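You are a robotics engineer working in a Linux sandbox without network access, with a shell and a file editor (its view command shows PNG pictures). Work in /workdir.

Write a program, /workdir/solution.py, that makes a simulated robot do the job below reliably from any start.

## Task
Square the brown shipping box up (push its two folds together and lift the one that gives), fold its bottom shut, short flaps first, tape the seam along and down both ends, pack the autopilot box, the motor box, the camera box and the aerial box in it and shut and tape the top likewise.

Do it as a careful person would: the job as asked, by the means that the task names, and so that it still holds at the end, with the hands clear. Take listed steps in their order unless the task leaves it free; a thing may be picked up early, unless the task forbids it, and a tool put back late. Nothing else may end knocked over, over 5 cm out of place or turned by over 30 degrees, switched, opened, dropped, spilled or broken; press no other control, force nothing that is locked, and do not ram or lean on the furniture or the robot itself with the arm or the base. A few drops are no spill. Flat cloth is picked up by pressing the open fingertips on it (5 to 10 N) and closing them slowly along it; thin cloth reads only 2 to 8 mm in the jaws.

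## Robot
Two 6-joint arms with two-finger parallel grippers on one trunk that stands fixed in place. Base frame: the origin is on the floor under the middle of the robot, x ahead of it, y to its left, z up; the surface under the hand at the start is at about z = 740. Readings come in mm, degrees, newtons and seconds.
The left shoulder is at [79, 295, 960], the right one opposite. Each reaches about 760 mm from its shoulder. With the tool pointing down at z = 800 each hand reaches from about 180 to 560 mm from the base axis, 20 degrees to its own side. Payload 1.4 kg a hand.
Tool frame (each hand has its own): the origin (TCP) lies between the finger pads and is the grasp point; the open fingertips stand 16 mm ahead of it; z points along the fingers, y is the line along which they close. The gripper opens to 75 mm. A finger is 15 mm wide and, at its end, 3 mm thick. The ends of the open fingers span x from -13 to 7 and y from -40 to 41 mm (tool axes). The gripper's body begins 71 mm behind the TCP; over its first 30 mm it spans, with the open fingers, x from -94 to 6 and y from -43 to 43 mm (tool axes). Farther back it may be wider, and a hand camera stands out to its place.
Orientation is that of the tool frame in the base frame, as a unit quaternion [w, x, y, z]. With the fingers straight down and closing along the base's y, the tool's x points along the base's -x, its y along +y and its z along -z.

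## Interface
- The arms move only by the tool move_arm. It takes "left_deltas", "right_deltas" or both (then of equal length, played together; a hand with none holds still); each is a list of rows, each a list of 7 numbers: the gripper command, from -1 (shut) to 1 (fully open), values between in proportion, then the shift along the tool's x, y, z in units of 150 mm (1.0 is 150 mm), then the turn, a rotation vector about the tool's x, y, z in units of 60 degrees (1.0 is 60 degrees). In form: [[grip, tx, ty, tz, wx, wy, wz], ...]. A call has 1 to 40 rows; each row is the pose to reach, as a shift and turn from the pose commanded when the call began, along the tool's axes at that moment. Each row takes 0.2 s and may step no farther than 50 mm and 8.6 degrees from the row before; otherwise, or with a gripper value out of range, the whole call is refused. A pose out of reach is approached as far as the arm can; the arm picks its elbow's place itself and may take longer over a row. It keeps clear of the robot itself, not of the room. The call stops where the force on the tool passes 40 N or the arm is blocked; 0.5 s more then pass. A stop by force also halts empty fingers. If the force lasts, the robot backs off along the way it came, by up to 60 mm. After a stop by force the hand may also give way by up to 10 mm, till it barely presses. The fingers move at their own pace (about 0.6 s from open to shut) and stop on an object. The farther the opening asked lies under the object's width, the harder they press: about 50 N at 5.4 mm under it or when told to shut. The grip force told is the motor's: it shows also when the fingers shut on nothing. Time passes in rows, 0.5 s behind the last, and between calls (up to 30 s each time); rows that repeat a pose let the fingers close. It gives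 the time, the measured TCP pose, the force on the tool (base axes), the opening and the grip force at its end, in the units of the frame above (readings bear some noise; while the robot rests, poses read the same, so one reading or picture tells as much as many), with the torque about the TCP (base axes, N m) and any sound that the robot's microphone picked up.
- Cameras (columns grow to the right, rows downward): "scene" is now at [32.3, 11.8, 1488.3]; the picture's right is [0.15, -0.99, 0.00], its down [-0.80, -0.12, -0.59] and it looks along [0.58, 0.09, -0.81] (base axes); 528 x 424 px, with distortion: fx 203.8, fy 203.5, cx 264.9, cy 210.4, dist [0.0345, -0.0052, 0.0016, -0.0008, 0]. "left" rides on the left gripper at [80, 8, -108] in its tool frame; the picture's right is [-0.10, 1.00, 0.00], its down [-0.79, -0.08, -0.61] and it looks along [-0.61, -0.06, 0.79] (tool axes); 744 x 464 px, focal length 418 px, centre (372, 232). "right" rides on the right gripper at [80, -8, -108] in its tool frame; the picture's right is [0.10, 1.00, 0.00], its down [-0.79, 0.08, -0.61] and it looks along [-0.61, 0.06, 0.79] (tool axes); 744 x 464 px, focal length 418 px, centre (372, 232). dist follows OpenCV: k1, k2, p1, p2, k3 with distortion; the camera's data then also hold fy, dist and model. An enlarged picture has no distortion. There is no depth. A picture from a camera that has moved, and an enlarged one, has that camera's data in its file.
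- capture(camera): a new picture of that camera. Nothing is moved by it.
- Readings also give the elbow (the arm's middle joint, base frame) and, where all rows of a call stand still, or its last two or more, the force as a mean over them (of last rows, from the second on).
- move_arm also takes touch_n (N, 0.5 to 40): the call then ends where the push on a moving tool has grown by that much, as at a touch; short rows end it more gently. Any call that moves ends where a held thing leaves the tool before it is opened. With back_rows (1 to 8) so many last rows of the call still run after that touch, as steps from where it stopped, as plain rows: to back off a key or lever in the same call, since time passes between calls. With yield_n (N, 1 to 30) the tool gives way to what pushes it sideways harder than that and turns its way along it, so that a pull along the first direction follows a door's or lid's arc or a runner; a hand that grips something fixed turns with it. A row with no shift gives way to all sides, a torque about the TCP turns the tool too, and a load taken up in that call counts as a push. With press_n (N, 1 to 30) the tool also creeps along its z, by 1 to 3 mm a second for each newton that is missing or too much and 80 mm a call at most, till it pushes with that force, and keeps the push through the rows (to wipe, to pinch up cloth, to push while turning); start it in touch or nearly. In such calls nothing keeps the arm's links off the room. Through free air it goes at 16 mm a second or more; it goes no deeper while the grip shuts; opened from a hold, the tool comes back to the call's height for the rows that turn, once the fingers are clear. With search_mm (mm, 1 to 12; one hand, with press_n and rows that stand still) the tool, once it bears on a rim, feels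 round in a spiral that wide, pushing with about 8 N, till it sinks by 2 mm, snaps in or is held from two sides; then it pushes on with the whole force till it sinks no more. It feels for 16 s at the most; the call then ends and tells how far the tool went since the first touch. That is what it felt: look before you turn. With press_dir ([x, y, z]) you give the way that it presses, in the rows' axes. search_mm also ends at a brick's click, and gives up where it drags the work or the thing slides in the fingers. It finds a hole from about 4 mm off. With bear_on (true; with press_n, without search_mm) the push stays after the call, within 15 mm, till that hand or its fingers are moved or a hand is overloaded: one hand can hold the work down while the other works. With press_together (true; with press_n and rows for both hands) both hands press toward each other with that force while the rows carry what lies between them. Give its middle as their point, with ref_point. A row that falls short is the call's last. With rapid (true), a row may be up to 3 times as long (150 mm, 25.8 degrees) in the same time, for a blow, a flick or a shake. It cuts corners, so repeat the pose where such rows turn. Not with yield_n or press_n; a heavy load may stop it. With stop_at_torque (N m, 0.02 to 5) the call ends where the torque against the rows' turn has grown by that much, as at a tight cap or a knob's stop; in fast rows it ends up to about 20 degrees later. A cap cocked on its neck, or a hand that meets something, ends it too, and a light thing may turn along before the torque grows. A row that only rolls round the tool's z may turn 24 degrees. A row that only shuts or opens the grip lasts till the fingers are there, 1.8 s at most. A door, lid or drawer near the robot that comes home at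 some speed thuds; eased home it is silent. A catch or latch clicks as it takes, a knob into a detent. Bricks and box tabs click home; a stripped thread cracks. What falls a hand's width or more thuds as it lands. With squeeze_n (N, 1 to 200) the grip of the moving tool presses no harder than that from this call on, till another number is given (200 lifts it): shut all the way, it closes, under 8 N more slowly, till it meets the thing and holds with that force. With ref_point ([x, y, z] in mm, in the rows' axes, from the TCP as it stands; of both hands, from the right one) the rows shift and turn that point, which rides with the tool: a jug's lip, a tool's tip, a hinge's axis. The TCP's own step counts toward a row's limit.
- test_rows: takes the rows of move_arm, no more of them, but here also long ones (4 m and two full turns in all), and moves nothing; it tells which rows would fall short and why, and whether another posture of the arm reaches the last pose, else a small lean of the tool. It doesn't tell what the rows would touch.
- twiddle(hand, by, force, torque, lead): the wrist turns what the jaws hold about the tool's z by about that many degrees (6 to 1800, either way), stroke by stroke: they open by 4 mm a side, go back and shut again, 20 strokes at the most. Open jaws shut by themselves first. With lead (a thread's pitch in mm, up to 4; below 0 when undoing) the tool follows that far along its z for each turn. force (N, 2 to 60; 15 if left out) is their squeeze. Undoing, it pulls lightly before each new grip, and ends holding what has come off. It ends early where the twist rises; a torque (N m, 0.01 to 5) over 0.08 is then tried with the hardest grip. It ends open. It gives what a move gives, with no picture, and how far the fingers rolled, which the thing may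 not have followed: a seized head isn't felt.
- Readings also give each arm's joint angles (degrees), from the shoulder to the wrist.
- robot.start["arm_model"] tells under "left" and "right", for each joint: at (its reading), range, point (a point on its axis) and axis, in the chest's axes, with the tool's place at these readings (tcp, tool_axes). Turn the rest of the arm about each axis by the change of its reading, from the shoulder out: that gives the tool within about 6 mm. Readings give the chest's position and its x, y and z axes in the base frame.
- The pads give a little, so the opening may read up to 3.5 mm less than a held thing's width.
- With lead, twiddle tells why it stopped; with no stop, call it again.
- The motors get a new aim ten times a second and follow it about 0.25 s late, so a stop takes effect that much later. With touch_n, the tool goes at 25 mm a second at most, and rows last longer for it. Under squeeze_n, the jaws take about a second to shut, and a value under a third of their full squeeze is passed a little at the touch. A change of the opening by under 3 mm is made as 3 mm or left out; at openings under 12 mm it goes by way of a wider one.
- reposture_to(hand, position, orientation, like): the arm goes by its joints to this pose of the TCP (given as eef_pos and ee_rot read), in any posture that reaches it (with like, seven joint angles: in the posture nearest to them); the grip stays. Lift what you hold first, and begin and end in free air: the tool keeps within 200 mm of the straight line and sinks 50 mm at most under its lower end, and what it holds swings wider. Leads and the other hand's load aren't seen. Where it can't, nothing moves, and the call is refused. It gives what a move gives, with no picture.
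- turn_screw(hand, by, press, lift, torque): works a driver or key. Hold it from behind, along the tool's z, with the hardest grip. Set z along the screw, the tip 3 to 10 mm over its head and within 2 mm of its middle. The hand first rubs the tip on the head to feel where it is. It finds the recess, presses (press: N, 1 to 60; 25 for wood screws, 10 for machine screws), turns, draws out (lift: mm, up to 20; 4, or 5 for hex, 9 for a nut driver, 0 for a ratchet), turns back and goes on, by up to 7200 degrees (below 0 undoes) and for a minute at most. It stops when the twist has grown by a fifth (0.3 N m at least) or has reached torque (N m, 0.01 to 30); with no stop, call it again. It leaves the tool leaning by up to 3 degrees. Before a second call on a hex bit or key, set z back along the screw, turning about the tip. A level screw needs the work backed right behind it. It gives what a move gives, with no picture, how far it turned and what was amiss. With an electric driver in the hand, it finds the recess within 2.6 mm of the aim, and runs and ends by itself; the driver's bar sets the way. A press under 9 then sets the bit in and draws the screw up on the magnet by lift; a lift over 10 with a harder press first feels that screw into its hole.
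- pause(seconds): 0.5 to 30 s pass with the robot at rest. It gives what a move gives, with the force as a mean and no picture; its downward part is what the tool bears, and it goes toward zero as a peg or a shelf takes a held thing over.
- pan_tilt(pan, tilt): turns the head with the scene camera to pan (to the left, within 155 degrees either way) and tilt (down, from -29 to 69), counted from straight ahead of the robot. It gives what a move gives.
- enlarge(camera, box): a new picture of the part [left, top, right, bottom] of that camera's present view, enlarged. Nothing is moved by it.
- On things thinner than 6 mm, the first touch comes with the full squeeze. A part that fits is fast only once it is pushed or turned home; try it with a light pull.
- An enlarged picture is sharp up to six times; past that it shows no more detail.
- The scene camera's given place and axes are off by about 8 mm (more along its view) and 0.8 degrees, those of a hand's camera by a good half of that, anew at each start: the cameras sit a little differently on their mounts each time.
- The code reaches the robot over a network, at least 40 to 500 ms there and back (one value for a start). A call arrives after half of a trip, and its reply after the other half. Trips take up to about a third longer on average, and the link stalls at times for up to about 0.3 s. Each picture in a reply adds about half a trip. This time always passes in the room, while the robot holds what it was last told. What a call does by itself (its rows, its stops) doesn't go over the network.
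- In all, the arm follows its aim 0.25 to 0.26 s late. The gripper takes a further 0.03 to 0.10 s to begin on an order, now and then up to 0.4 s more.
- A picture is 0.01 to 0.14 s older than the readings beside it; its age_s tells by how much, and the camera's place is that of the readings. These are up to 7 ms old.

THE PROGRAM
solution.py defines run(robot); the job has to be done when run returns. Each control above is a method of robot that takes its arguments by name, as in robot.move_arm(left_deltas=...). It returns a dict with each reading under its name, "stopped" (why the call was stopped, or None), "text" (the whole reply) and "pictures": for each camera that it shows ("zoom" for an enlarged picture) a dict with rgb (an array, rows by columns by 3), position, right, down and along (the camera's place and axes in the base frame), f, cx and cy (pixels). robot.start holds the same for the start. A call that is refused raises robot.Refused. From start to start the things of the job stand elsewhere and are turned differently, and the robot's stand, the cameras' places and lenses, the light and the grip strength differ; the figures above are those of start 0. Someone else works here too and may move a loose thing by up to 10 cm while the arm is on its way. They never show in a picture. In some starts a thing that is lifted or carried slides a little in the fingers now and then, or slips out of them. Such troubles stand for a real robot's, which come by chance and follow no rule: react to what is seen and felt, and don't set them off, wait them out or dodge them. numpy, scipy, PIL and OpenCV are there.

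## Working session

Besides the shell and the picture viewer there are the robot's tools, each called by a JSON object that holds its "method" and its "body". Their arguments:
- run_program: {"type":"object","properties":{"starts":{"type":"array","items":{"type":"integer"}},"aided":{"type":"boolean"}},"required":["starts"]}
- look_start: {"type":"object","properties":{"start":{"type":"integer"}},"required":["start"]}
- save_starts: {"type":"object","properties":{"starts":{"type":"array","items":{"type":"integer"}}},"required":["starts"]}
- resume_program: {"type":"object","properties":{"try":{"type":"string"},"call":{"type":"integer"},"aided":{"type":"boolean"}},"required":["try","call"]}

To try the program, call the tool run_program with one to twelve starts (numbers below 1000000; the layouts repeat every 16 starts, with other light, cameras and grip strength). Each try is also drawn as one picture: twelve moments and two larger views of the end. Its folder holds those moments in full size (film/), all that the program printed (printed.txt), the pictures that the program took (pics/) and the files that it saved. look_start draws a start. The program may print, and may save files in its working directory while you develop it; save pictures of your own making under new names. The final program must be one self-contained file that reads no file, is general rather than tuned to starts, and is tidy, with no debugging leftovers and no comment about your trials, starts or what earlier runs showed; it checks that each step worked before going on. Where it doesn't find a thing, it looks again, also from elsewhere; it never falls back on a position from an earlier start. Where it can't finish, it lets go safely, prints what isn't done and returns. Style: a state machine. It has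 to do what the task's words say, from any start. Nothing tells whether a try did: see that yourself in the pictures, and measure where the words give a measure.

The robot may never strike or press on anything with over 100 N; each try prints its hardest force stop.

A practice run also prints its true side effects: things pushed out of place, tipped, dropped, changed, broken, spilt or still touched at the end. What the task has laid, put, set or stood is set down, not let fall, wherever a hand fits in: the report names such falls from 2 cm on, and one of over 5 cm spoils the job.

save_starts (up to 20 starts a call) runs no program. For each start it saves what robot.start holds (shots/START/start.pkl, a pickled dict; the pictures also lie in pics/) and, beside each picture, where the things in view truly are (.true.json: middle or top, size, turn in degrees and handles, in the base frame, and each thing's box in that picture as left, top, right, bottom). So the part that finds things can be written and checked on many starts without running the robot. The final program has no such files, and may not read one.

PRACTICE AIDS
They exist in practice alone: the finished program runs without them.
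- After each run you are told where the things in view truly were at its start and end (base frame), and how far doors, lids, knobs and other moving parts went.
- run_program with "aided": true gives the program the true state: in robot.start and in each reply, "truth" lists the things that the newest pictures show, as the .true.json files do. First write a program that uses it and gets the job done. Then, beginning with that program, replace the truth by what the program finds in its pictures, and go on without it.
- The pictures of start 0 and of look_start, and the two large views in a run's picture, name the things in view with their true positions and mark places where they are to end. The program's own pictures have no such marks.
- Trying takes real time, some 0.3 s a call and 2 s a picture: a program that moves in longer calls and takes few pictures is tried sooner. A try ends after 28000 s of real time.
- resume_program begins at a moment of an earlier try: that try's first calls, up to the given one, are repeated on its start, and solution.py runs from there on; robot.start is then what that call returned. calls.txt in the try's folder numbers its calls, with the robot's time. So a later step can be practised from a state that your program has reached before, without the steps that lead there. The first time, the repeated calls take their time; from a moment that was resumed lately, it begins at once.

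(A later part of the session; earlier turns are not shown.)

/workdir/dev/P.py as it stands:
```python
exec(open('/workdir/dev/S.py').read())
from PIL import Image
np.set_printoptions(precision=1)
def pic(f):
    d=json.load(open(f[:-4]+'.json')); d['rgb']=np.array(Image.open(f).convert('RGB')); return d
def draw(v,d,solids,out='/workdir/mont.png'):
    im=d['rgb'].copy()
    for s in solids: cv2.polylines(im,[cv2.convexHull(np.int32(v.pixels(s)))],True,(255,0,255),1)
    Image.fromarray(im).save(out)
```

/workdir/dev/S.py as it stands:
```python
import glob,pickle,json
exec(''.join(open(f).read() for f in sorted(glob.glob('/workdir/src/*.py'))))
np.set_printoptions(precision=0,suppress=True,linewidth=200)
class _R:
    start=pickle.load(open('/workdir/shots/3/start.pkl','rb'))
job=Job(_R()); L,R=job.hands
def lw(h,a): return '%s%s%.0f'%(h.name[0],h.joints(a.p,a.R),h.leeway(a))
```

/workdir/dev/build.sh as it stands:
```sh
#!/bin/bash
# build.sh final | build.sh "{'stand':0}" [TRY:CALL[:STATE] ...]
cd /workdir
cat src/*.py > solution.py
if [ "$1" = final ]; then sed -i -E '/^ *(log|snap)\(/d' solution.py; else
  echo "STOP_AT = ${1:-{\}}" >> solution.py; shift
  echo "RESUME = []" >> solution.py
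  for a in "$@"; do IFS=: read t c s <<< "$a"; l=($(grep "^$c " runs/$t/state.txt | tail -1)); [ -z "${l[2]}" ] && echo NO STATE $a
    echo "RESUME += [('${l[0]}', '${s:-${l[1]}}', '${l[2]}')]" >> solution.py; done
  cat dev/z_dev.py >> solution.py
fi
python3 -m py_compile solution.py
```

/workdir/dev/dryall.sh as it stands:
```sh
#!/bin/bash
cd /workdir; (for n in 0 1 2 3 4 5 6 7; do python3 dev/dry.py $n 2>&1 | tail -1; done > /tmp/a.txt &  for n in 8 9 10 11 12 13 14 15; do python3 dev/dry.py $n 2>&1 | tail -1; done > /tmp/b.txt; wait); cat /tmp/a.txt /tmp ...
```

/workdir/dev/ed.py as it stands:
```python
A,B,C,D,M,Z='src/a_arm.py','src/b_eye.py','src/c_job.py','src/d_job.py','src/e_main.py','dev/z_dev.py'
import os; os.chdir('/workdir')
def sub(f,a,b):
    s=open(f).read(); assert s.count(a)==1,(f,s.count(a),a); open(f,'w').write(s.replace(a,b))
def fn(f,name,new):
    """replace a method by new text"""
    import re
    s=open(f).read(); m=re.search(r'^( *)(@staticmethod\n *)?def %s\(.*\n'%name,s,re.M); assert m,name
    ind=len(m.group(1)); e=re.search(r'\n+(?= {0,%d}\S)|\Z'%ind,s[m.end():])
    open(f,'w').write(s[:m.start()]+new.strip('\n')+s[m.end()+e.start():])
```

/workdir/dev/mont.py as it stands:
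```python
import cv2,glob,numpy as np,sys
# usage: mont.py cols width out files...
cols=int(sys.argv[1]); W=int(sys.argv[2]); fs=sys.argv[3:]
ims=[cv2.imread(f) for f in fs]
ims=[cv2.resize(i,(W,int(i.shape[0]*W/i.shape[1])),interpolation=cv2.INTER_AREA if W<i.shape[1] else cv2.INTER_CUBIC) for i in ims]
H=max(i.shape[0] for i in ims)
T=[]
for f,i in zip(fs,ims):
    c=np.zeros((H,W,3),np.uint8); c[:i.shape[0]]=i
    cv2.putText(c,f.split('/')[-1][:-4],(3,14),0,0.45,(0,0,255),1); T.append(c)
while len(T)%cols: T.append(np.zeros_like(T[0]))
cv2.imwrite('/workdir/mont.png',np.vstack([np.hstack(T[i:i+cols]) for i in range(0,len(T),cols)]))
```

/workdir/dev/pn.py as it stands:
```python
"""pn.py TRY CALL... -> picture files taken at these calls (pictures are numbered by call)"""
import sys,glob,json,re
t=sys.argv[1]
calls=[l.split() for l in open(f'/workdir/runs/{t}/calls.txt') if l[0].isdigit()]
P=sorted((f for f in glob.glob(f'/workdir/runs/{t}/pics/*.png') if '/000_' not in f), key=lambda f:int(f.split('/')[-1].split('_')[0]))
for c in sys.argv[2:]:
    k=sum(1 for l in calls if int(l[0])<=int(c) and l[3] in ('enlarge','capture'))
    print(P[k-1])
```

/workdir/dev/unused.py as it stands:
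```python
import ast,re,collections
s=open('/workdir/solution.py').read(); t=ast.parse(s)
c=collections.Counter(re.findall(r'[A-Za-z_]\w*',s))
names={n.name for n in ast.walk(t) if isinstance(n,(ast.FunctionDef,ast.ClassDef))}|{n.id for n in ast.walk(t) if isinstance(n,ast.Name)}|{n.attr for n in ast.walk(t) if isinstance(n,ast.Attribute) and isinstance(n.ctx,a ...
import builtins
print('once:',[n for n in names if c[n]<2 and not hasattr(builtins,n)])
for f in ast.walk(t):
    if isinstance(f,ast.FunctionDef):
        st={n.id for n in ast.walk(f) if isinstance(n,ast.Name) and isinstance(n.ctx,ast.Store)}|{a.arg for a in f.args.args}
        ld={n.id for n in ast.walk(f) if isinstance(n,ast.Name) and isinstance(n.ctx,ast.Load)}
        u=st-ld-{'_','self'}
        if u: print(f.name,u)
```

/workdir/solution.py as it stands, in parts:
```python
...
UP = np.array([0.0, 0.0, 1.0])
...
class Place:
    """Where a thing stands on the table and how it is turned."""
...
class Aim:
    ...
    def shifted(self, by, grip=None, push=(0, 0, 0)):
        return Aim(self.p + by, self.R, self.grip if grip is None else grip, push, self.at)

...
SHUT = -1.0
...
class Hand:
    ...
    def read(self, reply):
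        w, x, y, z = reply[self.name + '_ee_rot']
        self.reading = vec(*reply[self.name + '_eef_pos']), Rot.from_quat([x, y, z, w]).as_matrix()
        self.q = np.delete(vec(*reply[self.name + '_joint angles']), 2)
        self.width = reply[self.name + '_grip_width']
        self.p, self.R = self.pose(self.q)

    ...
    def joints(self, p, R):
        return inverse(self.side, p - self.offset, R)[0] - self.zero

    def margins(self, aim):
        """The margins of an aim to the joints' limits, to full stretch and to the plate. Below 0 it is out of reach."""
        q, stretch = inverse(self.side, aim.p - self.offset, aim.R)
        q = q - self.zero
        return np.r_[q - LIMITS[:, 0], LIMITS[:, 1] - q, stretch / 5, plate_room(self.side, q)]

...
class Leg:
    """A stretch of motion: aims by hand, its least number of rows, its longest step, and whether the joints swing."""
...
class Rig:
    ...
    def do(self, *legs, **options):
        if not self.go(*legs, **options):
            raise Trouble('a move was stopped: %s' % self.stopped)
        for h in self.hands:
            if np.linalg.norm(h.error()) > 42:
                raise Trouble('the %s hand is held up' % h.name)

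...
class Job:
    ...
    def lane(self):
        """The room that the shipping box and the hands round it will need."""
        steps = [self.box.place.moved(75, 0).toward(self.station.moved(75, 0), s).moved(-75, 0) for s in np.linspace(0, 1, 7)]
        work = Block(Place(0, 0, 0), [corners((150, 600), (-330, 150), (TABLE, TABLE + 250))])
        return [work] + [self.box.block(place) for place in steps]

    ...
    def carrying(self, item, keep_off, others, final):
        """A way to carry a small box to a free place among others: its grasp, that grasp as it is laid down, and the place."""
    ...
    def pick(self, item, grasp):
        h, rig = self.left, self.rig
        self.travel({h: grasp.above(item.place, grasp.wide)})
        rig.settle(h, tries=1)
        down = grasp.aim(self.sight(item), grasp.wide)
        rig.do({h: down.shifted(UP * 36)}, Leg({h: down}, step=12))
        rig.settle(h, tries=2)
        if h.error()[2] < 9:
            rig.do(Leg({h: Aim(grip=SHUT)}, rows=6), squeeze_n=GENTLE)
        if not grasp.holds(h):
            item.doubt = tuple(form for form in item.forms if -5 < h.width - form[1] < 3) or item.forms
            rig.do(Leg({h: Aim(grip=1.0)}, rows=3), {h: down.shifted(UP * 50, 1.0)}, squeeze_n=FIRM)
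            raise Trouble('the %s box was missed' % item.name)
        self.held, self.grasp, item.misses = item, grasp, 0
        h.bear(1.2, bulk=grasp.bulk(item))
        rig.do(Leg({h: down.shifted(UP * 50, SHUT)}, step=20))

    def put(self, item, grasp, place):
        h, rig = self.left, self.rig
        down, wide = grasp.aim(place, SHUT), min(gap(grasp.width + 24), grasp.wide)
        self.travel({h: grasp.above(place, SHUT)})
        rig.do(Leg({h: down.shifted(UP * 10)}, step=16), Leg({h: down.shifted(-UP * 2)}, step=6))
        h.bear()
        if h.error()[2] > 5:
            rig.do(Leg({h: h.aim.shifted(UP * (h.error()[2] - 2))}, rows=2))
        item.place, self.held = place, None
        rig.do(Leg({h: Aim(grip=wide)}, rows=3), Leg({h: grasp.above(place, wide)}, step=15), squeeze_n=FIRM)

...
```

{"method": "run_program", "body": {"starts": [527,536,541,571,532,531], "aided": true}}

```text
start 527: the program ran to its end; ended at 722 s after 446 calls; force stops 0; side effects: spares board is still touched; picture: runs/115_start527/film.png
truly, at the start (base frame, mm): brown shipping box middle [523.0, -105.0, 742.0], turned -96.0 degrees; autopilot box middle [482.0, 142.0, 755.0], turned -44.0 degrees; brown shipping box inside top [479.0, -101.0, 818.0], turned -96.0 degrees; motor box middle [442.0, 344.0, 760.0], turned -57.0 degrees; camera box middle [638.0, 44.0, 757.0], turned 52.0 degrees; aerial box middle [656.0, 183.0, 755.0], turned 163.0 degrees; brown shipping box front bottom flap middle [435.0, -97.0, 742.0], turned to 0.0 degrees (shut 90.0, open 0.0); brown shipping box left bottom flap middle [442.0, -62.0, 748.0], turned to 0.0 degrees (shut 90.0, open 0.0); brown shipping box back bottom flap middle [420.0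, -246.0, 751.0], turned to 0.0 degrees (shut 90.0, open 0.0); brown shipping box right bottom flap middle [421.0, -281.0, 744.0], turned to -0.0 degrees (shut 90.0, open 0.0); brown shipping box left wall middle [527.0, -71.0, 748.0], turned to 2.0 degrees (shut 90.0, open 0.0); brown shipping box back wall middle [509.0, -255.0, 751.0], turned to 178.0 degrees (shut 90.0, open 0.0); brown shipping box left top flap middle [611.0, -79.0, 748.0], turned to 0.0 degrees (shut 90.0, open 0.0); brown shipping box front top flap middle [612.0, -114.0, 742.0], turned to 0.0 degrees (shut 90.0, open 0.0); brown shipping box back top flap middle [597.0, -263.0, 751.0], turned to 0.0 degrees (shut 90.0, open 0.0)
truly, at the end (base frame, mm): brown shipping box middle [468.0, 43.0, 792.0], turned -86.0 degrees; autopilot box middle [403.0, 59.0, 894.0], turned 95.0 degrees; motor box middle [442.0, 344.0, 760.0], turned -57.0 degrees; camera box middle [362.0, 321.0, 757.0], turned 94.0 degrees; brown shipping box front top flap middle [469.0, 43.0, 881.0], turned to -1.3 degrees (shut 90.0, open 0.0); brown shipping box back top flap middle [315.0, 27.0, 881.0], turned to -1.3 degrees (shut 90.0, open 0.0); brown shipping box right top flap middle [399.0, -77.0, 877.0], turned to -0.8 degrees (shut 90.0, open 0.0); brown shipping box left top flap middle [384.0, 148.0, 877.0], turned to -1.5 degrees (shut 90.0, open 0.0); brown shipping box back wall middle [315.0, 27.0, 792.0], turned to 92.1 degrees (shut 90.0, open 0.0); brown shipping box right wall middle [399.0, -77.0, 792.0], turned to 87.9 degrees (shut 90.0, open 0.0); brown shipping box left wall middle [385.0, 147.0, 792.0], turned to 87.9 degrees (shut 90.0, open 0.0); brown shipping box front bottom flap middle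 [430.0, 40.0, 742.0], turned to 90.0 degrees (shut 90.0, open 0.0); brown shipping box right bottom flap middle [395.0, -39.0, 745.0], turned to 89.7 degrees (shut 90.0, open 0.0); brown shipping box left bottom flap middle [388.0, 109.0, 745.0], turned to 89.7 degrees (shut 90.0, open 0.0)
truly, parts that move: brown shipping box front bottom flap turns from 90 (shut) to 0 (open) degrees: 0 at the start, -0.1 to 90.3 on the way, 90 at the end; brown shipping box left bottom flap turns from 90 (shut) to 0 (open) degrees: 0 at the start, -0.7 to 150.7 on the way, 89.7 at the end; brown shipping box back bottom flap turns from 90 (shut) to 0 (open) degrees: 0 at the start, 0 to 90.3 on the way, 90 at the end; brown shipping box right bottom flap turns from 90 (shut) to 0 (open) degrees: -0 at the start, -0.7 to 152.3 on the way, 89.7 at the end; brown shipping box left wall turns from 90 (shut) to 0 (open) degrees: 2 at the start, 2 to 135 on the way, 87.9 at the end; brown shipping box back wall turns from 90 (shut) to 0 (open) degrees: 178 at the start, 45 to 178 on the way, 92.1 at the end; brown shipping box left top flap turns from 90 (shut) to 0 (open) degrees: 0 at the start, -1.7 to 0 on the way, -1.5 at the end; brown shipping box front top flap turns from 90 (shut) to 0 (open) degrees: 0 at the start, -7.3 to 15.1 on the way, -1.3 at the end
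shift [ 3. -0.  0.] 0:2(-1,-1)* u+4:2(2,1) u-4:1(-1,-0) v-4:1(-1,-0) v+3:1(-1,0) t+3:1(1,1) t-3:4(4,4) s+3:-0(-1,-1) s-3:-0(-1,1) u+8:0(2,2) u-8:0(0,-0) v-8:0(3,2) t+6:1(-0,1) 0:-0(1,2)

start 536: the program ran to its end; ended at 630 s after 414 calls; force stops 0; side effects: spares board is still touched; picture: runs/115_start536/film.png
truly, at the start (base frame, mm): brown shipping box middle [432.0, -5.0, 742.0], turned -74.0 degrees; autopilot box middle [319.0, 205.0, 755.0], turned -103.0 degrees; brown shipping box inside top [389.0, -17.0, 818.0], turned -74.0 degrees; motor box middle [700.0, 182.0, 760.0], turned 86.0 degrees; camera box middle [434.0, 303.0, 757.0], turned -150.0 degrees; aerial box middle [536.0, 271.0, 755.0], turned 127.0 degrees; brown shipping box front bottom flap middle [346.0, -28.0, 742.0], turned to 0.0 degrees (shut 90.0, open 0.0); brown shipping box left bottom flap middle [341.0, 6.0, 748.0], turned to 0.0 degrees (shut 90.0, open 0.0); brown shipping box back bottom flap middle [387.0, -173.0, 751.0], turned to 0.0 degrees (shut 90.0, open 0.0); brown shipping box left wall middle [423.0, 29.0, 748.0], turned to 2.0 degrees (shut 90.0, open 0.0); brown shipping box back wall middle [472.0, -149.0, 751.0], turned to 178.0 degrees (shut 90.0, open 0.0); brown shipping box left top flap middle [504.0, 52.0, 748.0], turned to 0.0 degrees (shut 90.0, open 0.0); brown shipping box front top flap middle [518.0, 19.0, 742.0], turned to 0.0 degrees (shut 90.0, open 0.0); brown shipping box back top flap middle [558.0, -125.0, 751.0], turned to 0.0 degrees (shut 90.0, open 0.0)
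truly, at the end (base frame, mm): brown shipping box middle [472.0, 42.0, 792.0], turned -87.0 degrees; autopilot box middle [404.0, 62.0, 890.0], turned -84.0 degrees; camera box middle [434.0, 303.0, 757.0], turned -150.0 degrees; aerial box middle [536.0, 271.0, 755.0], turned 127.0 degrees; brown shipping box front top flap middle [473.0, 42.0, 881.0], turned to -1.3 degrees (shut 90.0, open 0.0); brown shipping box back top flap middle [318.0, 29.0, 881.0], turned to -1.3 degrees (shut 90.0, open 0.0); brown shipping box right top flap middle [401.0, -76.0, 877.0], turned to -0.1 degrees (shut 90.0, open 0.0); brown shipping box left top flap middle [391.0, 148.0, 877.0], turned to -1.5 degrees (shut 90.0, open 0.0); brown shipping box back wall middle [319.0, 29.0, 792.0], turned to 92.3 degrees (shut 90.0, open 0.0); brown shipping box right wall middle [401.0, -76.0, 792.0], turned to 87.7 degrees (shut 90.0, open 0.0); brown shipping box left wall middle [391.0, 147.0, 792.0], turned to 87.7 degrees (shut 90.0, open 0.0); brown shipping box front bottom flap middle [434.0, 40.0, 742.0], turned to 90.1 degrees (shut 90.0, open 0.0); brown shipping box right bottom flap middle [398.0, -38.0, 745.0], turned to 89.8 degrees (shut 90.0, open 0.0); brown shipping box left bottom flap middle [394.0, 109.0, 745.0], turned to 89.8 degrees (shut 90.0, open 0.0); leaflet middle [802.0, -121.0, 873.0], turned -104.0 degrees
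truly, parts that move: brown shipping box front bottom flap turns from 90 (shut) to 0 (open) degrees: 0 at the start, -0.8 to 90.3 on the way, 90.1 at the end; brown shipping box left bottom flap turns from 90 (shut) to 0 (open) degrees: 0 at the start, -0.4 to 153.1 on the way, 89.8 at the end; brown shipping box back bottom flap turns from 90 (shut) to 0 (open) degrees: 0 at the start, -0.1 to 90.4 on the way, 90 at the end; brown shipping box left wall turns from 90 (shut) to 0 (open) degrees: 2 at the start, 2 to 135 on the way, 87.7 at the end; brown shipping box back wall turns from 90 (shut) to 0 (open) degrees: 178 at the start, 45 to 178 on the way, 92.3 at the end; brown shipping box left top flap turns from 90 (shut) to 0 (open) degrees: 0 at the start, -1.5 to 1.1 on the way, -1.5 at the end; brown shipping box front top flap turns from 90 (shut) to 0 (open) degrees: 0 at the start, -7 to 10 on the way, -1.3 at the end; brown shipping box back top flap turns from 90 (shut) to 0 (open) degrees: 0 at the start, -10.1 to 1.2 on the way, -1.3 at the end
shift [ 3. -2.  0.] 0:3(-0,2)* u+4:2(1,1) u-4:1(0,0) v-4:2(1,0) v+3:1(-0,-0) t+3:3(1,1) t-3:5(4,2) s+3:4(-0,0) s-3:3(1,-0) u+8:2(-0,-0) u-8:2(2,0) v-8:1(-0,-1) t+6:5(1,1) 0:-0(2,1)

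start 541: the program ran to its end; ended at 852 s after 485 calls; force stops 0; side effects: spares board is still touched; picture: runs/115_start541/film.png
truly, at the start (base frame, mm): brown shipping box middle [546.0, -91.0, 742.0], turned -114.0 degrees; autopilot box middle [555.0, 270.0, 755.0], turned -180.0 degrees; brown shipping box inside top [505.0, -73.0, 818.0], turned -114.0 degrees; motor box middle [742.0, 173.0, 760.0], turned -57.0 degrees; camera box middle [522.0, 129.0, 757.0], turned -35.0 degrees; aerial box middle [414.0, 181.0, 755.0], turned -175.0 degrees; brown shipping box back bottom flap middle [403.0, -191.0, 751.0], turned to 0.0 degrees (shut 90.0, open 0.0); brown shipping box front bottom flap middle [465.0, -55.0, 742.0], turned to 0.0 degrees (shut 90.0, open 0.0); brown shipping box back wall middle [484.0, -228.0, 751.0], turned to 178.0 degrees (shut 90.0, open 0.0); brown shipping box left bottom flap middle [483.0, -24.0, 748.0], turned to 0.0 degrees (shut 90.0, open 0.0); brown shipping box left wall middle [560.0, -59.0, 748.0], turned to 2.0 degrees (shut 90.0, open 0.0); brown shipping box back top flap middle [565.0, -264.0, 751.0], turned to 0.0 degrees (shut 90.0, open 0.0); brown shipping box front top flap middle [627.0, -127.0, 742.0], turned to 0.0 degrees (shut 90.0, open 0.0); brown shipping box left top flap middle [638.0, -94.0, 748.0], turned to 0.0 degrees (shut 90.0, open 0.0)
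truly, at the end (base frame, mm): brown shipping box middle [468.0, 32.0, 792.0], turned -92.0 degrees; autopilot box middle [403.0, 59.0, 895.0], turned -89.0 degrees; camera box middle [391.0, 348.0, 757.0], turned -89.0 degrees; aerial box middle [379.0, 259.0, 755.0], turned 90.0 degrees; brown shipping box front top flap middle [468.0, 32.0, 881.0], turned to -1.3 degrees (shut 90.0, open 0.0); brown shipping box back top flap middle [313.0, 30.0, 881.0], turned to -1.3 degrees (shut 90.0, open 0.0); brown shipping box right top flap middle [388.0, -81.0, 877.0], turned to -0.9 degrees (shut 90.0, open 0.0); brown shipping box left top flap middle [394.0, 144.0, 877.0], turned to -1.5 degrees (shut 90.0, open 0.0); brown shipping box back wall middle [314.0, 30.0, 792.0], turned to 92.6 degrees (shut 90.0, open 0.0); brown shipping box right wall middle [388.0, -81.0, 792.0], turned to 87.4 degrees (shut 90.0, open 0.0); brown shipping box front bottom flap middle [429.0, 33.0, 742.0], turned to 90.0 degrees (shut 90.0, open 0.0); brown shipping box left wall middle [394.0, 143.0, 792.0], turned to 87.4 degrees (shut 90.0, open 0.0); brown shipping box right bottom flap middle [387.0, -42.0, 746.0], turned to 89.8 degrees (shut 90.0, open 0.0); brown shipping box left bottom flap middle [394.0, 105.0, 745.0], turned to 89.8 degrees (shut 90.0, open 0.0)
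truly, parts that move: brown shipping box back bottom flap turns from 90 (shut) to 0 (open) degrees: 0 at the start, 0 to 90.4 on the way, 90.1 at the end; brown shipping box front bottom flap turns from 90 (shut) to 0 (open) degrees: 0 at the start, -0.3 to 90.3 on the way, 90 at the end; brown shipping box back wall turns from 90 (shut) to 0 (open) degrees: 178 at the start, 45 to 178 on the way, 92.6 at the end; brown shipping box left bottom flap turns from 90 (shut) to 0 (open) degrees: 0 at the start, -1.3 to 151.7 on the way, 89.8 at the end; brown shipping box left wall turns from 90 (shut) to 0 (open) degrees: 2 at the start, 2 to 135 on the way, 87.4 at the end; brown shipping box back top flap turns from 90 (shut) to 0 (open) degrees: 0 at the start, -10.7 to 1 on the way, -1.3 at the end; brown shipping box front top flap turns from 90 (shut) to 0 (open) degrees: 0 at the start, -7 to 9.2 on the way, -1.3 at the end; brown shipping box left top flap turns from 90 (shut) to 0 (open) degrees: 0 at the start, -1.5 to 0 on the way, -1.5 at the end
pack: the autopilot box is no longer where it was
shift [-3. -1.  0.] 0:-3(-1,-1)* u+4:-3(0,-1) u-4:-3(0,-2) v-4:-4(1,-0) v+3:-4(-1,0) t+3:-3(-2,-1) t-3:3(3,2) s+3:-3(0,0) s-3:-3(-1,0) u+8:-3(1,0) u-8:-5(1,-1) v-8:-3(-0,-0) t+6:0(-0,-0) 0:-3(1,1)

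start 571: the program ran to its end; ended at 859 s after 521 calls; force stops 0; side effects: spares board is still touched; picture: runs/115_start571/film.png
truly, at the start (base frame, mm): brown shipping box middle [420.0, -237.0, 742.0], turned -101.0 degrees; autopilot box middle [427.0, 19.0, 755.0], turned -172.0 degrees; brown shipping box inside top [377.0, -229.0, 818.0], turned -101.0 degrees; motor box middle [641.0, 4.0, 760.0], turned -121.0 degrees; camera box middle [499.0, 113.0, 757.0], turned 165.0 degrees; aerial box middle [611.0, 158.0, 755.0], turned -99.0 degrees; brown shipping box left bottom flap middle [344.0, -187.0, 748.0], turned to 0.0 degrees (shut 90.0, open 0.0); brown shipping box front bottom flap middle [333.0, -220.0, 742.0], turned to 0.0 degrees (shut 90.0, open 0.0); brown shipping box left wall middle [427.0, -202.0, 748.0], turned to 2.0 degrees (shut 90.0, open 0.0); brown shipping box back bottom flap middle [305.0, -368.0, 751.0], turned to 0.0 degrees (shut 90.0, open 0.0); brown shipping box left top flap middle [510.0, -218.0, 748.0], turned to 0.0 degrees (shut 90.0, open 0.0); brown shipping box back wall middle [393.0, -384.0, 751.0], turned to 178.0 degrees (shut 90.0, open 0.0); brown shipping box back top flap middle [480.0, -401.0, 751.0], turned to 0.0 degrees (shut 90.0, open 0.0)
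truly, at the end (base frame, mm): brown shipping box middle [470.0, 39.0, 792.0], turned -86.0 degrees; autopilot box middle [405.0, 63.0, 894.0], turned -85.0 degrees; motor box middle [413.0, 334.0, 760.0], turned -89.0 degrees; camera box middle [370.0, 257.0, 757.0], turned 91.0 degrees; aerial box middle [298.0, 259.0, 755.0], turned 90.0 degrees; brown shipping box front top flap middle [471.0, 39.0, 881.0], turned to -1.3 degrees (shut 90.0, open 0.0); brown shipping box back top flap middle [316.0, 26.0, 881.0], turned to -1.3 degrees (shut 90.0, open 0.0); brown shipping box right top flap middle [402.0, -80.0, 877.0], turned to -0.6 degrees (shut 90.0, open 0.0); brown shipping box left top flap middle [385.0, 145.0, 877.0], turned to -1.5 degrees (shut 90.0, open 0.0); brown shipping box back wall middle [317.0, 26.0, 792.0], turned to 90.8 degrees (shut 90.0, open 0.0); brown shipping box right wall middle [402.0, -79.0, 792.0], turned to 89.2 degrees (shut 90.0, open 0.0); brown shipping box left wall middle [385.0, 144.0, 792.0], turned to 89.2 degrees (shut 90.0, open 0.0); brown shipping box front bottom flap middle [432.0, 36.0, 742.0], turned to 90.2 degrees (shut 90.0, open 0.0); brown shipping box right bottom flap middle [398.0, -41.0, 746.0], turned to 89.9 degrees (shut 90.0, open 0.0); brown shipping box left bottom flap middle [388.0, 106.0, 746.0], turned to 89.9 degrees (shut 90.0, open 0.0)
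truly, parts that move: brown shipping box left bottom flap turns from 90 (shut) to 0 (open) degrees: 0 at the start, -1 to 152.2 on the way, 89.9 at the end; brown shipping box front bottom flap turns from 90 (shut) to 0 (open) degrees: 0 at the start, -0.6 to 90.5 on the way, 90.2 at the end; brown shipping box left wall turns from 90 (shut) to 0 (open) degrees: 2 at the start, 2 to 135 on the way, 89.2 at the end; brown shipping box back bottom flap turns from 90 (shut) to 0 (open) degrees: 0 at the start, 0 to 90.5 on the way, 90.1 at the end; brown shipping box left top flap turns from 90 (shut) to 0 (open) degrees: 0 at the start, -1.5 to 0 on the way, -1.5 at the end; brown shipping box back wall turns from 90 (shut) to 0 (open) degrees: 178 at the start, 45 to 178 on the way, 90.8 at the end; brown shipping box back top flap turns from 90 (shut) to 0 (open) degrees: 0 at the start, -10.1 to 0.9 on the way, -1.3 at the end; brown shipping box front top flap turns from 90 (shut) to 0 (open) degrees: 0 at the start, -7.7 to 3.3 on the way, -1.3 at the end
clear: a move was stopped: stopped in row 3 (left hand): the held thing left the tool; the commanded pose is now the measured one
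clear: the autopilot box is no longer where it was
shift [-2. -2.  0.] 0:1(0,0)* u+4:1(0,1) u-4:1(1,2) v-4:0(0,-1) v+3:0(0,-1) t+3:2(-1,-0) t-3:5(5,4) s+3:-0(-1,-1) s-3:1(1,2) u+8:1(-1,2) u-8:-1(0,1) v-8:-1(-0,0) t+6:4(0,2) 0:0(1,1)

start 532: the program ran to its end; ended at 690 s after 434 calls; force stops 0; side effects: spares board is still touched; picture: runs/115_start532/film.png
truly, at the start (base frame, mm): brown shipping box middle [406.0, -73.0, 742.0], turned -60.0 degrees; autopilot box middle [319.0, 166.0, 755.0], turned 80.0 degrees; brown shipping box inside top [367.0, -96.0, 818.0], turned -60.0 degrees; motor box middle [428.0, 309.0, 760.0], turned 86.0 degrees; camera box middle [341.0, 288.0, 757.0], turned -178.0 degrees; aerial box middle [480.0, 168.0, 755.0], turned -115.0 degrees; brown shipping box left bottom flap middle [315.0, -86.0, 748.0], turned to 0.0 degrees (shut 90.0, open 0.0); brown shipping box front bottom flap middle [329.0, -118.0, 742.0], turned to 0.0 degrees (shut 90.0, open 0.0); brown shipping box left wall middle [388.0, -43.0, 748.0], turned to 2.0 degrees (shut 90.0, open 0.0); brown shipping box left top flap middle [461.0, 0.0, 748.0], turned to 0.0 degrees (shut 90.0, open 0.0); brown shipping box front top flap middle [482.0, -28.0, 742.0], turned to 0.0 degrees (shut 90.0, open 0.0); brown shipping box back bottom flap middle [405.0, -247.0, 751.0], turned to 0.0 degrees (shut 90.0, open 0.0); brown shipping box back wall middle [482.0, -202.0, 751.0], turned to 178.0 degrees (shut 90.0, open 0.0); brown shipping box back top flap middle [558.0, -157.0, 751.0], turned to 0.0 degrees (shut 90.0, open 0.0)
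truly, at the end (base frame, mm): brown shipping box middle [469.0, 53.0, 792.0], turned -81.0 degrees; autopilot box middle [405.0, 66.0, 888.0], turned -87.0 degrees; motor box middle [428.0, 309.0, 760.0], turned 86.0 degrees; camera box middle [341.0, 288.0, 757.0], turned -178.0 degrees; brown shipping box front top flap middle [469.0, 53.0, 881.0], turned to -1.3 degrees (shut 90.0, open 0.0); brown shipping box back top flap middle [317.0, 23.0, 881.0], turned to -1.3 degrees (shut 90.0, open 0.0); brown shipping box right top flap middle [410.0, -73.0, 877.0], turned to -0.4 degrees (shut 90.0, open 0.0); brown shipping box left top flap middle [376.0, 150.0, 877.0], turned to -1.5 degrees (shut 90.0, open 0.0); brown shipping box back wall middle [318.0, 23.0, 792.0], turned to 92.5 degrees (shut 90.0, open 0.0); brown shipping box right wall middle [410.0, -72.0, 792.0], turned to 87.5 degrees (shut 90.0, open 0.0); brown shipping box front bottom flap middle [431.0, 47.0, 742.0], turned to 90.1 degrees (shut 90.0, open 0.0); brown shipping box left wall middle [376.0, 149.0, 792.0], turned to 87.5 degrees (shut 90.0, open 0.0); brown shipping box right bottom flap middle [403.0, -35.0, 746.0], turned to 89.8 degrees (shut 90.0, open 0.0); brown shipping box left bottom flap middle [383.0, 111.0, 746.0], turned to 89.8 degrees (shut 90.0, open 0.0); leaflet middle [806.0, -65.0, 873.0], turned -93.0 degrees
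truly, parts that move: brown shipping box left bottom flap turns from 90 (shut) to 0 (open) degrees: 0 at the start, -0.3 to 150.5 on the way, 89.8 at the end; brown shipping box front bottom flap turns from 90 (shut) to 0 (open) degrees: 0 at the start, -0.5 to 90.3 on the way, 90.1 at the end; brown shipping box left wall turns from 90 (shut) to 0 (open) degrees: 2 at the start, 2 to 135 on the way, 87.5 at the end; brown shipping box left top flap turns from 90 (shut) to 0 (open) degrees: 0 at the start, -1.5 to 5 on the way, -1.5 at the end; brown shipping box front top flap turns from 90 (shut) to 0 (open) degrees: 0 at the start, -7.5 to 10.9 on the way, -1.3 at the end; brown shipping box back bottom flap turns from 90 (shut) to 0 (open) degrees: 0 at the start, 0 to 90.3 on the way, 90 at the end; brown shipping box back wall turns from 90 (shut) to 0 (open) degrees: 178 at the start, 45 to 178 on the way, 92.5 at the end; brown shipping box back top flap turns from 90 (shut) to 0 (open) degrees: 0 at the start, -10.7 to 1.4 on the way, -1.3 at the end
shift [ 4. -5.  0.] 0:28(-5,4)* u+4:1(-5,0) u-4:1(-1,0) v-4:-0(-2,-1) v+3:-1(-1,-2) t+3:2(1,0) t-3:4(5,4) s+3:0(1,-0) s-3:-0(1,0) u+8:0(1,0) u-8:-0(0,0) v-8:-1(-2,-0) t+6:4(1,1) 0:1(-0,1)

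start 531: the program ran to its end; ended at 688 s after 451 calls; force stops 0; side effects: spares board is still touched; picture: runs/115_start531/film.png
truly, at the start (base frame, mm): brown shipping box middle [433.0, -64.0, 742.0], turned -90.0 degrees; autopilot box middle [334.0, 151.0, 755.0], turned 113.0 degrees; brown shipping box inside top [389.0, -64.0, 818.0], turned -90.0 degrees; motor box middle [576.0, 230.0, 760.0], turned 79.0 degrees; camera box middle [478.0, 144.0, 757.0], turned 5.0 degrees; aerial box middle [615.0, 132.0, 755.0], turned -86.0 degrees; brown shipping box left bottom flap middle [348.0, -29.0, 748.0], turned to 0.0 degrees (shut 90.0, open 0.0); brown shipping box front bottom flap middle [344.0, -64.0, 742.0], turned to 0.0 degrees (shut 90.0, open 0.0); brown shipping box back bottom flap middle [344.0, -214.0, 751.0], turned to 0.0 degrees (shut 90.0, open 0.0); brown shipping box left wall middle [433.0, -29.0, 748.0], turned to 2.0 degrees (shut 90.0, open 0.0); brown shipping box back wall middle [433.0, -214.0, 751.0], turned to 178.0 degrees (shut 90.0, open 0.0); brown shipping box left top flap middle [518.0, -29.0, 748.0], turned to 0.0 degrees (shut 90.0, open 0.0); brown shipping box front top flap middle [522.0, -64.0, 742.0], turned to 0.0 degrees (shut 90.0, open 0.0); brown shipping box back top flap middle [522.0, -214.0, 751.0], turned to 0.0 degrees (shut 90.0, open 0.0)
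truly, at the end (base frame, mm): brown shipping box middle [472.0, 50.0, 792.0], turned -80.0 degrees; autopilot box middle [404.0, 61.0, 895.0], turned -84.0 degrees; camera box middle [342.0, 350.0, 757.0], turned -90.0 degrees; aerial box middle [444.0, 258.0, 755.0], turned -89.0 degrees; brown shipping box front top flap middle [472.0, 50.0, 881.0], turned to -1.4 degrees (shut 90.0, open 0.0); brown shipping box back top flap middle [320.0, 17.0, 881.0], turned to -1.3 degrees (shut 90.0, open 0.0); brown shipping box right top flap middle [416.0, -77.0, 877.0], turned to -0.7 degrees (shut 90.0, open 0.0); brown shipping box left top flap middle [377.0, 145.0, 877.0], turned to -1.5 degrees (shut 90.0, open 0.0); brown shipping box back wall middle [321.0, 17.0, 792.0], turned to 92.4 degrees (shut 90.0, open 0.0); brown shipping box right wall middle [416.0, -77.0, 792.0], turned to 87.6 degrees (shut 90.0, open 0.0); brown shipping box left wall middle [377.0, 144.0, 792.0], turned to 87.6 degrees (shut 90.0, open 0.0); brown shipping box front bottom flap middle [434.0, 43.0, 742.0], turned to 90.1 degrees (shut 90.0, open 0.0); brown shipping box right bottom flap middle [408.0, -39.0, 745.0], turned to 89.8 degrees (shut 90.0, open 0.0); brown shipping box left bottom flap middle [385.0, 106.0, 745.0], turned to 89.8 degrees (shut 90.0, open 0.0)
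truly, parts that move: brown shipping box left bottom flap turns from 90 (shut) to 0 (open) degrees: 0 at the start, -0.5 to 153.6 on the way, 89.8 at the end; brown shipping box front bottom flap turns from 90 (shut) to 0 (open) degrees: 0 at the start, -0.6 to 90.3 on the way, 90.1 at the end; brown shipping box back bottom flap turns from 90 (shut) to 0 (open) degrees: 0 at the start, 0 to 90.4 on the way, 90 at the end; brown shipping box left wall turns from 90 (shut) to 0 (open) degrees: 2 at the start, 2 to 135 on the way, 87.6 at the end; brown shipping box back wall turns from 90 (shut) to 0 (open) degrees: 178 at the start, 45 to 178 on the way, 92.4 at the end; brown shipping box left top flap turns from 90 (shut) to 0 (open) degrees: 0 at the start, -1.5 to 1.2 on the way, -1.5 at the end; brown shipping box front top flap turns from 90 (shut) to 0 (open) degrees: 0 at the start, -7.9 to 13.2 on the way, -1.4 at the end; brown shipping box back top flap turns from 90 (shut) to 0 (open) degrees: 0 at the start, -10.9 to 1.6 on the way, -1.3 at the end
shift [ 0. -5.  0.] 0:2(-2,1)* u+4:1(-0,-2) u-4:2(-0,-0) v-4:2(-0,-0) v+3:2(-1,-1) t+3:1(2,0) t-3:5(6,5) s+3:-0(-0,-1) s-3:-0(0,-1) u+8:1(1,2) u-8:-0(1,-0) v-8:-1(-1,-1) t+6:1(1,1) 0:0(2,3)
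```

```bash
cd /workdir; cp bak/solution_114.py solution.py; a=$(ls runs/115_start532/pics/*zoom.png | sort -V | tail -2 | head -1); b=$(ls runs/115_start536/pics/*zoom.png | sort -V | tail -2 | head -1); python3 dev/mont.py 2 900 $a $b
```

```text
(no output)
```

View /workdir/mont.png

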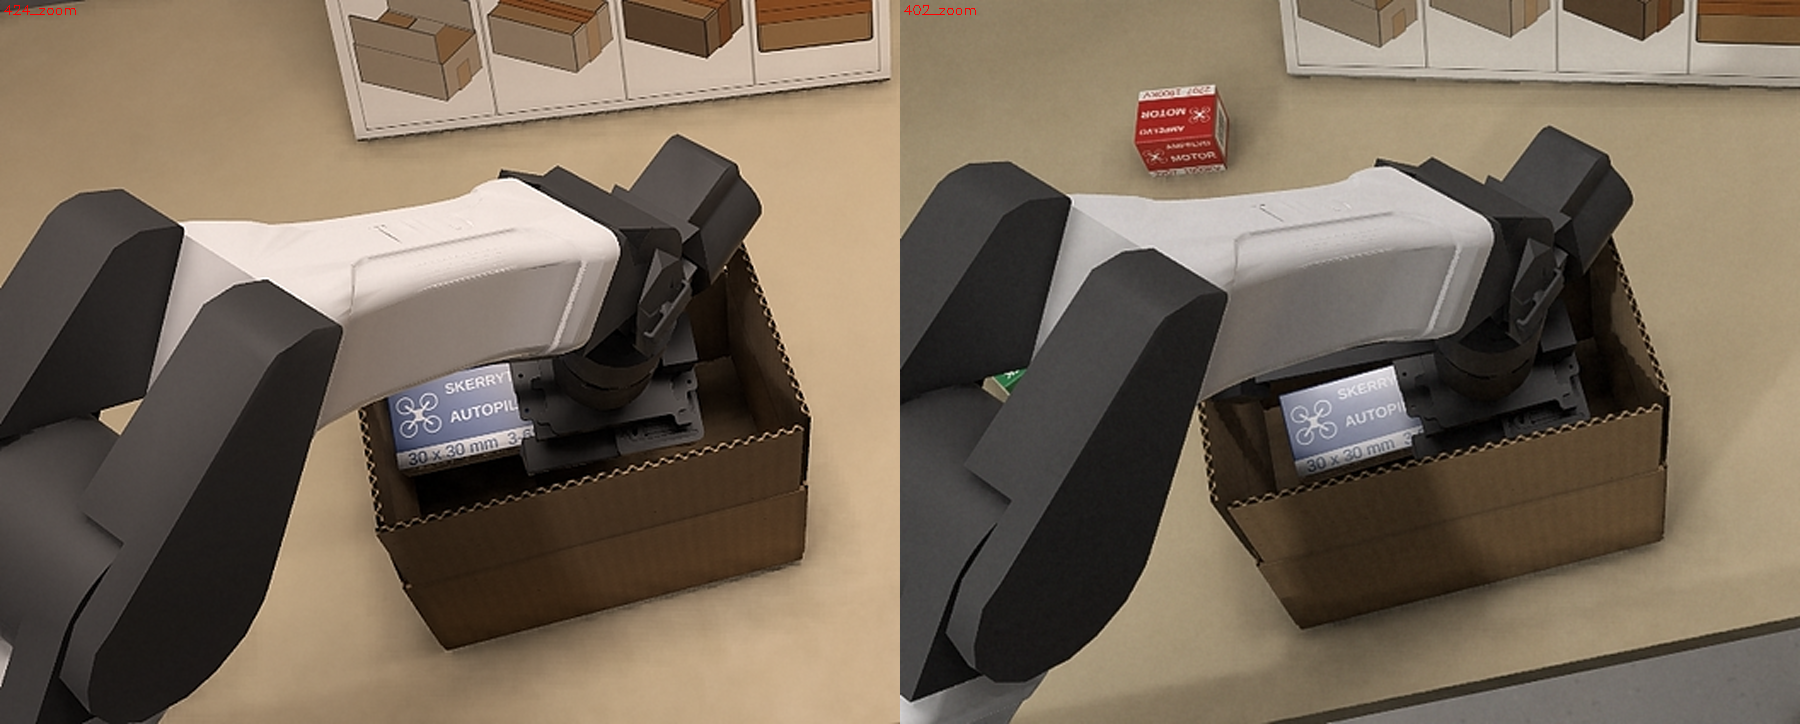

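```bash
cd /workdir; ls runs/114_start550/film | tr '\n' ' '; F=$(python3 dev/pn.py 114_start550 42 45 60); python3 dev/mont.py 4 480 $F runs/114_start550/film/02*.png; cat > /tmp/g7.py <<'E'
exec(open('/workdir/dev/P.py').read())
P={'autopilot':Place(461,-108,83),'motor':Place(404,94,108),'camera':Place(302,110,57),'aerial':Place(573,82,-11)}
for t in job.loose: t.place=P[t.name]
job.box.place=Place(279,-164,-76); job.station=Place(458,-50,-90); job.packing=Place(390,15,-90); job.ground=np.ones((200,400),np.uint8)
a=job.loose[2]
g,lay,pl=job.carrying(a,job.lane(),[t for t in job.loose if t is not a],False)
aim=lay.aim(pl,SHUT)
print(a.name,'side %.0f'%np.degrees(np.arcsin(g.skew/24)),'tilt %.0f'%np.degrees(np.arccos(-aim.R[2,2])),pl.x,pl.y,pl.yaw,g.point,L.joints(aim.p,aim.R),L.margins(aim)[-2:])
E
python3 /tmp/g7.py; sed -n 369,440p solution.py
```

```text
00_0s.png 01_38s.png 02_77s.png 03_121s.png 04_177s.png 05_248s.png 06_349s.png 07_488s.png 08_672s.png 09_789s.png 10_923s.png 11_1035s.png camera side 0 tilt 0 280.0 260.0 -90 [ 0.  0. 25.] [ 20.9  16.1 143.3  20.6  90.  -69.1] [58.8 69. ]
    def __init__(self, robot):
        self.robot, self.heard, self.snaps, self.stopped = robot, '', 0, None
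        self.hands = Hand('left', LEFT, robot.start), Hand('right', RIGHT, robot.start)

    def go(self, *legs, **options):
        """Plays legs (a bare dict of aims is a plain leg). Tells whether they ran without a stop."""
        legs = [leg if isinstance(leg, Leg) else Leg(leg) for leg in legs]
        used = [h for h in self.hands if any(h in leg.aims for leg in legs)]
        now, plan = {h: h.aim for h in used}, {h: [] for h in used}
        for leg in legs:
            to = {h: h.reachable(leg.aims[h].after(now[h])) if h in leg.aims else now[h] for h in used}
            ways = {h: h.way(now[h], to[h], leg.swing) for h in used}
            n = max([leg.rows] + [int(np.linalg.norm(to[h].push - now[h].push) / 4 + 0.99) for h in used] +
                    [rows_needed([way(s) for s in np.linspace(0, 1, 9)], leg.step) for way in ways.values()])
            for h in used:
                least = min(h.leeway(now[h]), 0.0) - 0.5
                for s in np.arange(1, n + 1) / n:
                    aim = h.reachable(Aim(*ways[h](s), at=to[h].at))
                    if h.leeway(aim) < least:
                        raise Trouble('the %s hand cannot reach %s' % (h.name, np.round(aim.p)))
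                    wrench = now[h].wrench() * (1 - s) + to[h].wrench() * s
                    grip = now[h].grip if leg.swing and s < 0.5 else to[h].grip
                    plan[h].append((h.joints(aim.p, aim.R), wrench, grip, leg.swing and h in leg.aims))
            now = to
        rows = {h: self.commands(h, plan[h]) for h in used}
        for h in used:
            h.aim = now[h]
        return self.send(rows, options)

    def do(self, *legs, **options):
        if not self.go(*legs, **options):
            raise Trouble('a move was stopped: %s' % self.stopped)
        for h in self.hands:
            if np.linalg.norm(h.error()) > 42:
                raise Trouble('the %s hand is held up' % h.name)

    def travel(self, aims, blocks):
        """Takes hands through free air to their aims: together, or in turn where they would meet."""
        routes = {}
        for h, aim in aims.items():
            others = [o.balls(a) for o in self.hands if o is not h for a in (o.aim, aims.get(o, o.aim))]
            routes[h] = [h.aim] + h.route(h.reachable(aim), blocks, others)
        for group in [[h] for h in aims] if len(aims) > 1 and self.meet(routes) else [list(aims)]:
            legs = [Leg({h: routes[h][k + 1] for h in group}, swing=True) for k in range(3)
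                    if any(np.linalg.norm(routes[h][k + 1].p - routes[h][k].p) > 0.5 for h in group)]
            self.do(*legs or [{h: aims[h] for h in group}])

    def meet(self, routes):
        """Whether the hands would come too near each other on these routes."""
        gaps = []
        for k, share in product(range(3), np.linspace(0, 1, 9)):
            left, right = (Aim(*h.way(*routes[h][k:k + 2], True)(share), 1.0) for h in self.hands)
            gaps.append(self.hands[0].room(left, [], [self.hands[1].balls(right)])[1])
        return min(gaps) < min(25, gaps[0] - 3, gaps[-1] - 3)

    @staticmethod
    def commands(h, plan):
        rows, last = [], h.joints(h.aim.p, h.aim.R)
        for q, wrench, grip, afresh in plan:
            h.lead, last = np.clip(h.lead + q - last, -FRICTION, FRICTION), q
            h.bias = h.bias * (0.6 if afresh else 1.0)
            rows.append(h.command(q, wrench) + (grip,))
        return rows

    @staticmethod
    def at_once(rows):
        """How many rows make a call: a push that grows much within one would be taken for a blocked arm."""
        count = 40
        for h in rows[0]:
            bends = vec(h.bend, *(row[h][2] for row in rows))
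            count = min(count, *np.flatnonzero(bends - np.minimum.accumulate(bends) > MOST_GROWTH) - 1, 40)
        return max(count, 1)
```

View /workdir/mont.png

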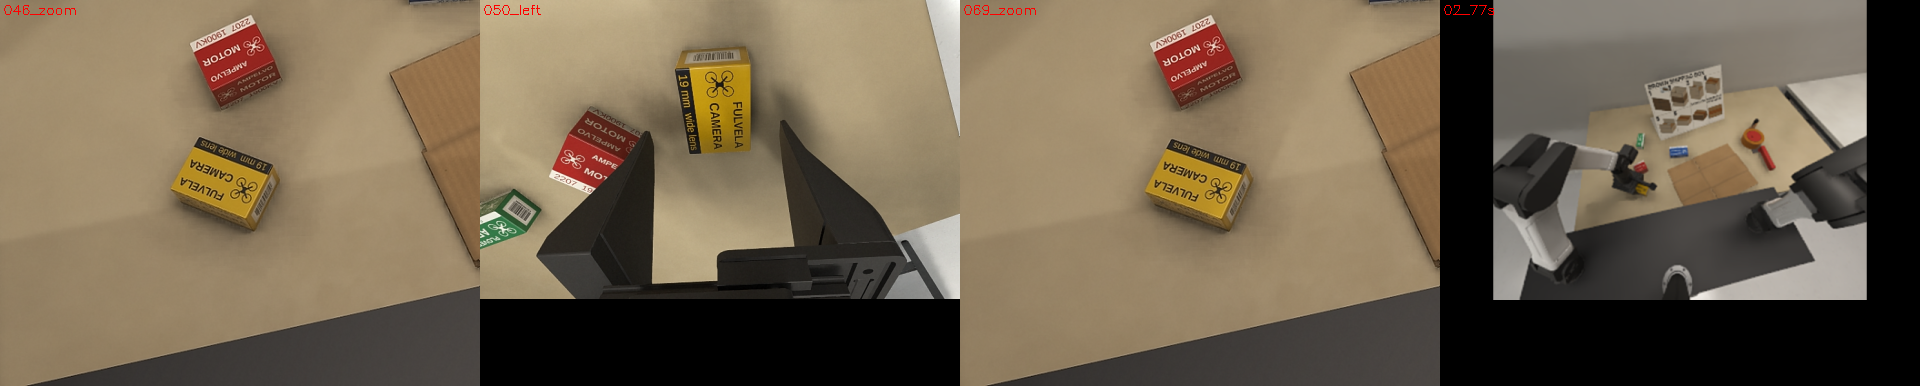

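```bash
cd /workdir; cat > /tmp/e.py <<'E'
exec(open('/workdir/dev/ed.py').read())
sub(C,"rig.do({h: down.shifted(UP * 36)}, Leg({h: down}, step=12))","rig.do({h: down.shifted(UP * 36)}, Leg({h: down.shifted(UP * 14)}, step=12), Leg({h: down}, step=5))")
sub(C,"rig.do(Leg({h: down.shifted(UP * 10)}, step=16), Leg({h: down.shifted(-UP * 2)}, step=6))","rig.do(Leg({h: down.shifted(UP * 22)}, step=16), Leg({h: down.shifted(-UP * 2)}, step=5))")
E
python3 /tmp/e.py; dev/build.sh "{}" && timeout 500 dev/dryall.sh 2>&1 | grep -c finish; dev/build.sh final; diff bak/solution_114.py solution.py; python3 dev/unused.py; cp solution.py bak/solution_116.py; cp -r src bak/src_1045; sed -n 1,27p solution.py; grep -nE "^\s*#" solution.py | grep -v -- "-----" | cut -c1-170
```

```text
16
1255c1255
<         rig.do({h: down.shifted(UP * 36)}, Leg({h: down}, step=12))
---
>         rig.do({h: down.shifted(UP * 36)}, Leg({h: down.shifted(UP * 14)}, step=12), Leg({h: down}, step=5))
1271c1271
<         rig.do(Leg({h: down.shifted(UP * 10)}, step=16), Leg({h: down.shifted(-UP * 2)}, step=6))
---
>         rig.do(Leg({h: down.shifted(UP * 22)}, step=16), Leg({h: down.shifted(-UP * 2)}, step=5))
once: []
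"""Squares up a flat shipping box, shuts and tapes its bottom, packs four small boxes and shuts and tapes its top."""
import re
from collections import Counter
from contextlib import suppress
from copy import copy
from functools import partial
from itertools import islice, product

import cv2
import numpy as np
from scipy.optimize import least_squares
from scipy.spatial.transform import Rotation as Rot


class Trouble(Exception):
    """A step cannot be done as planned."""


class Moved(Trouble):
    """A thing is no longer where it was seen."""


# ---------------------------------------------------------------- geometry (mm, degrees, newtons)

UP = np.array([0.0, 0.0, 1.0])


847:# Where the fingertips are shown to the scene camera (x, y, z), and how (heading, tilt, roll).
851:# From where the left hand's camera looks over the table (x, y, heading, tilt).
858:# The jaws in the axes of the gun: as it is taken for taping, as it then hangs in them, and as it can be carried.
861:# The roller's push, how far the upright gun gives way to it, and the length of tape that one rip unwinds.
864:# Where each small box goes (along and across the big one), how the tool tilts and leans, and where along it it is held.
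867:# How much nearer to the middle of the big box each further try to pack one aims.
```

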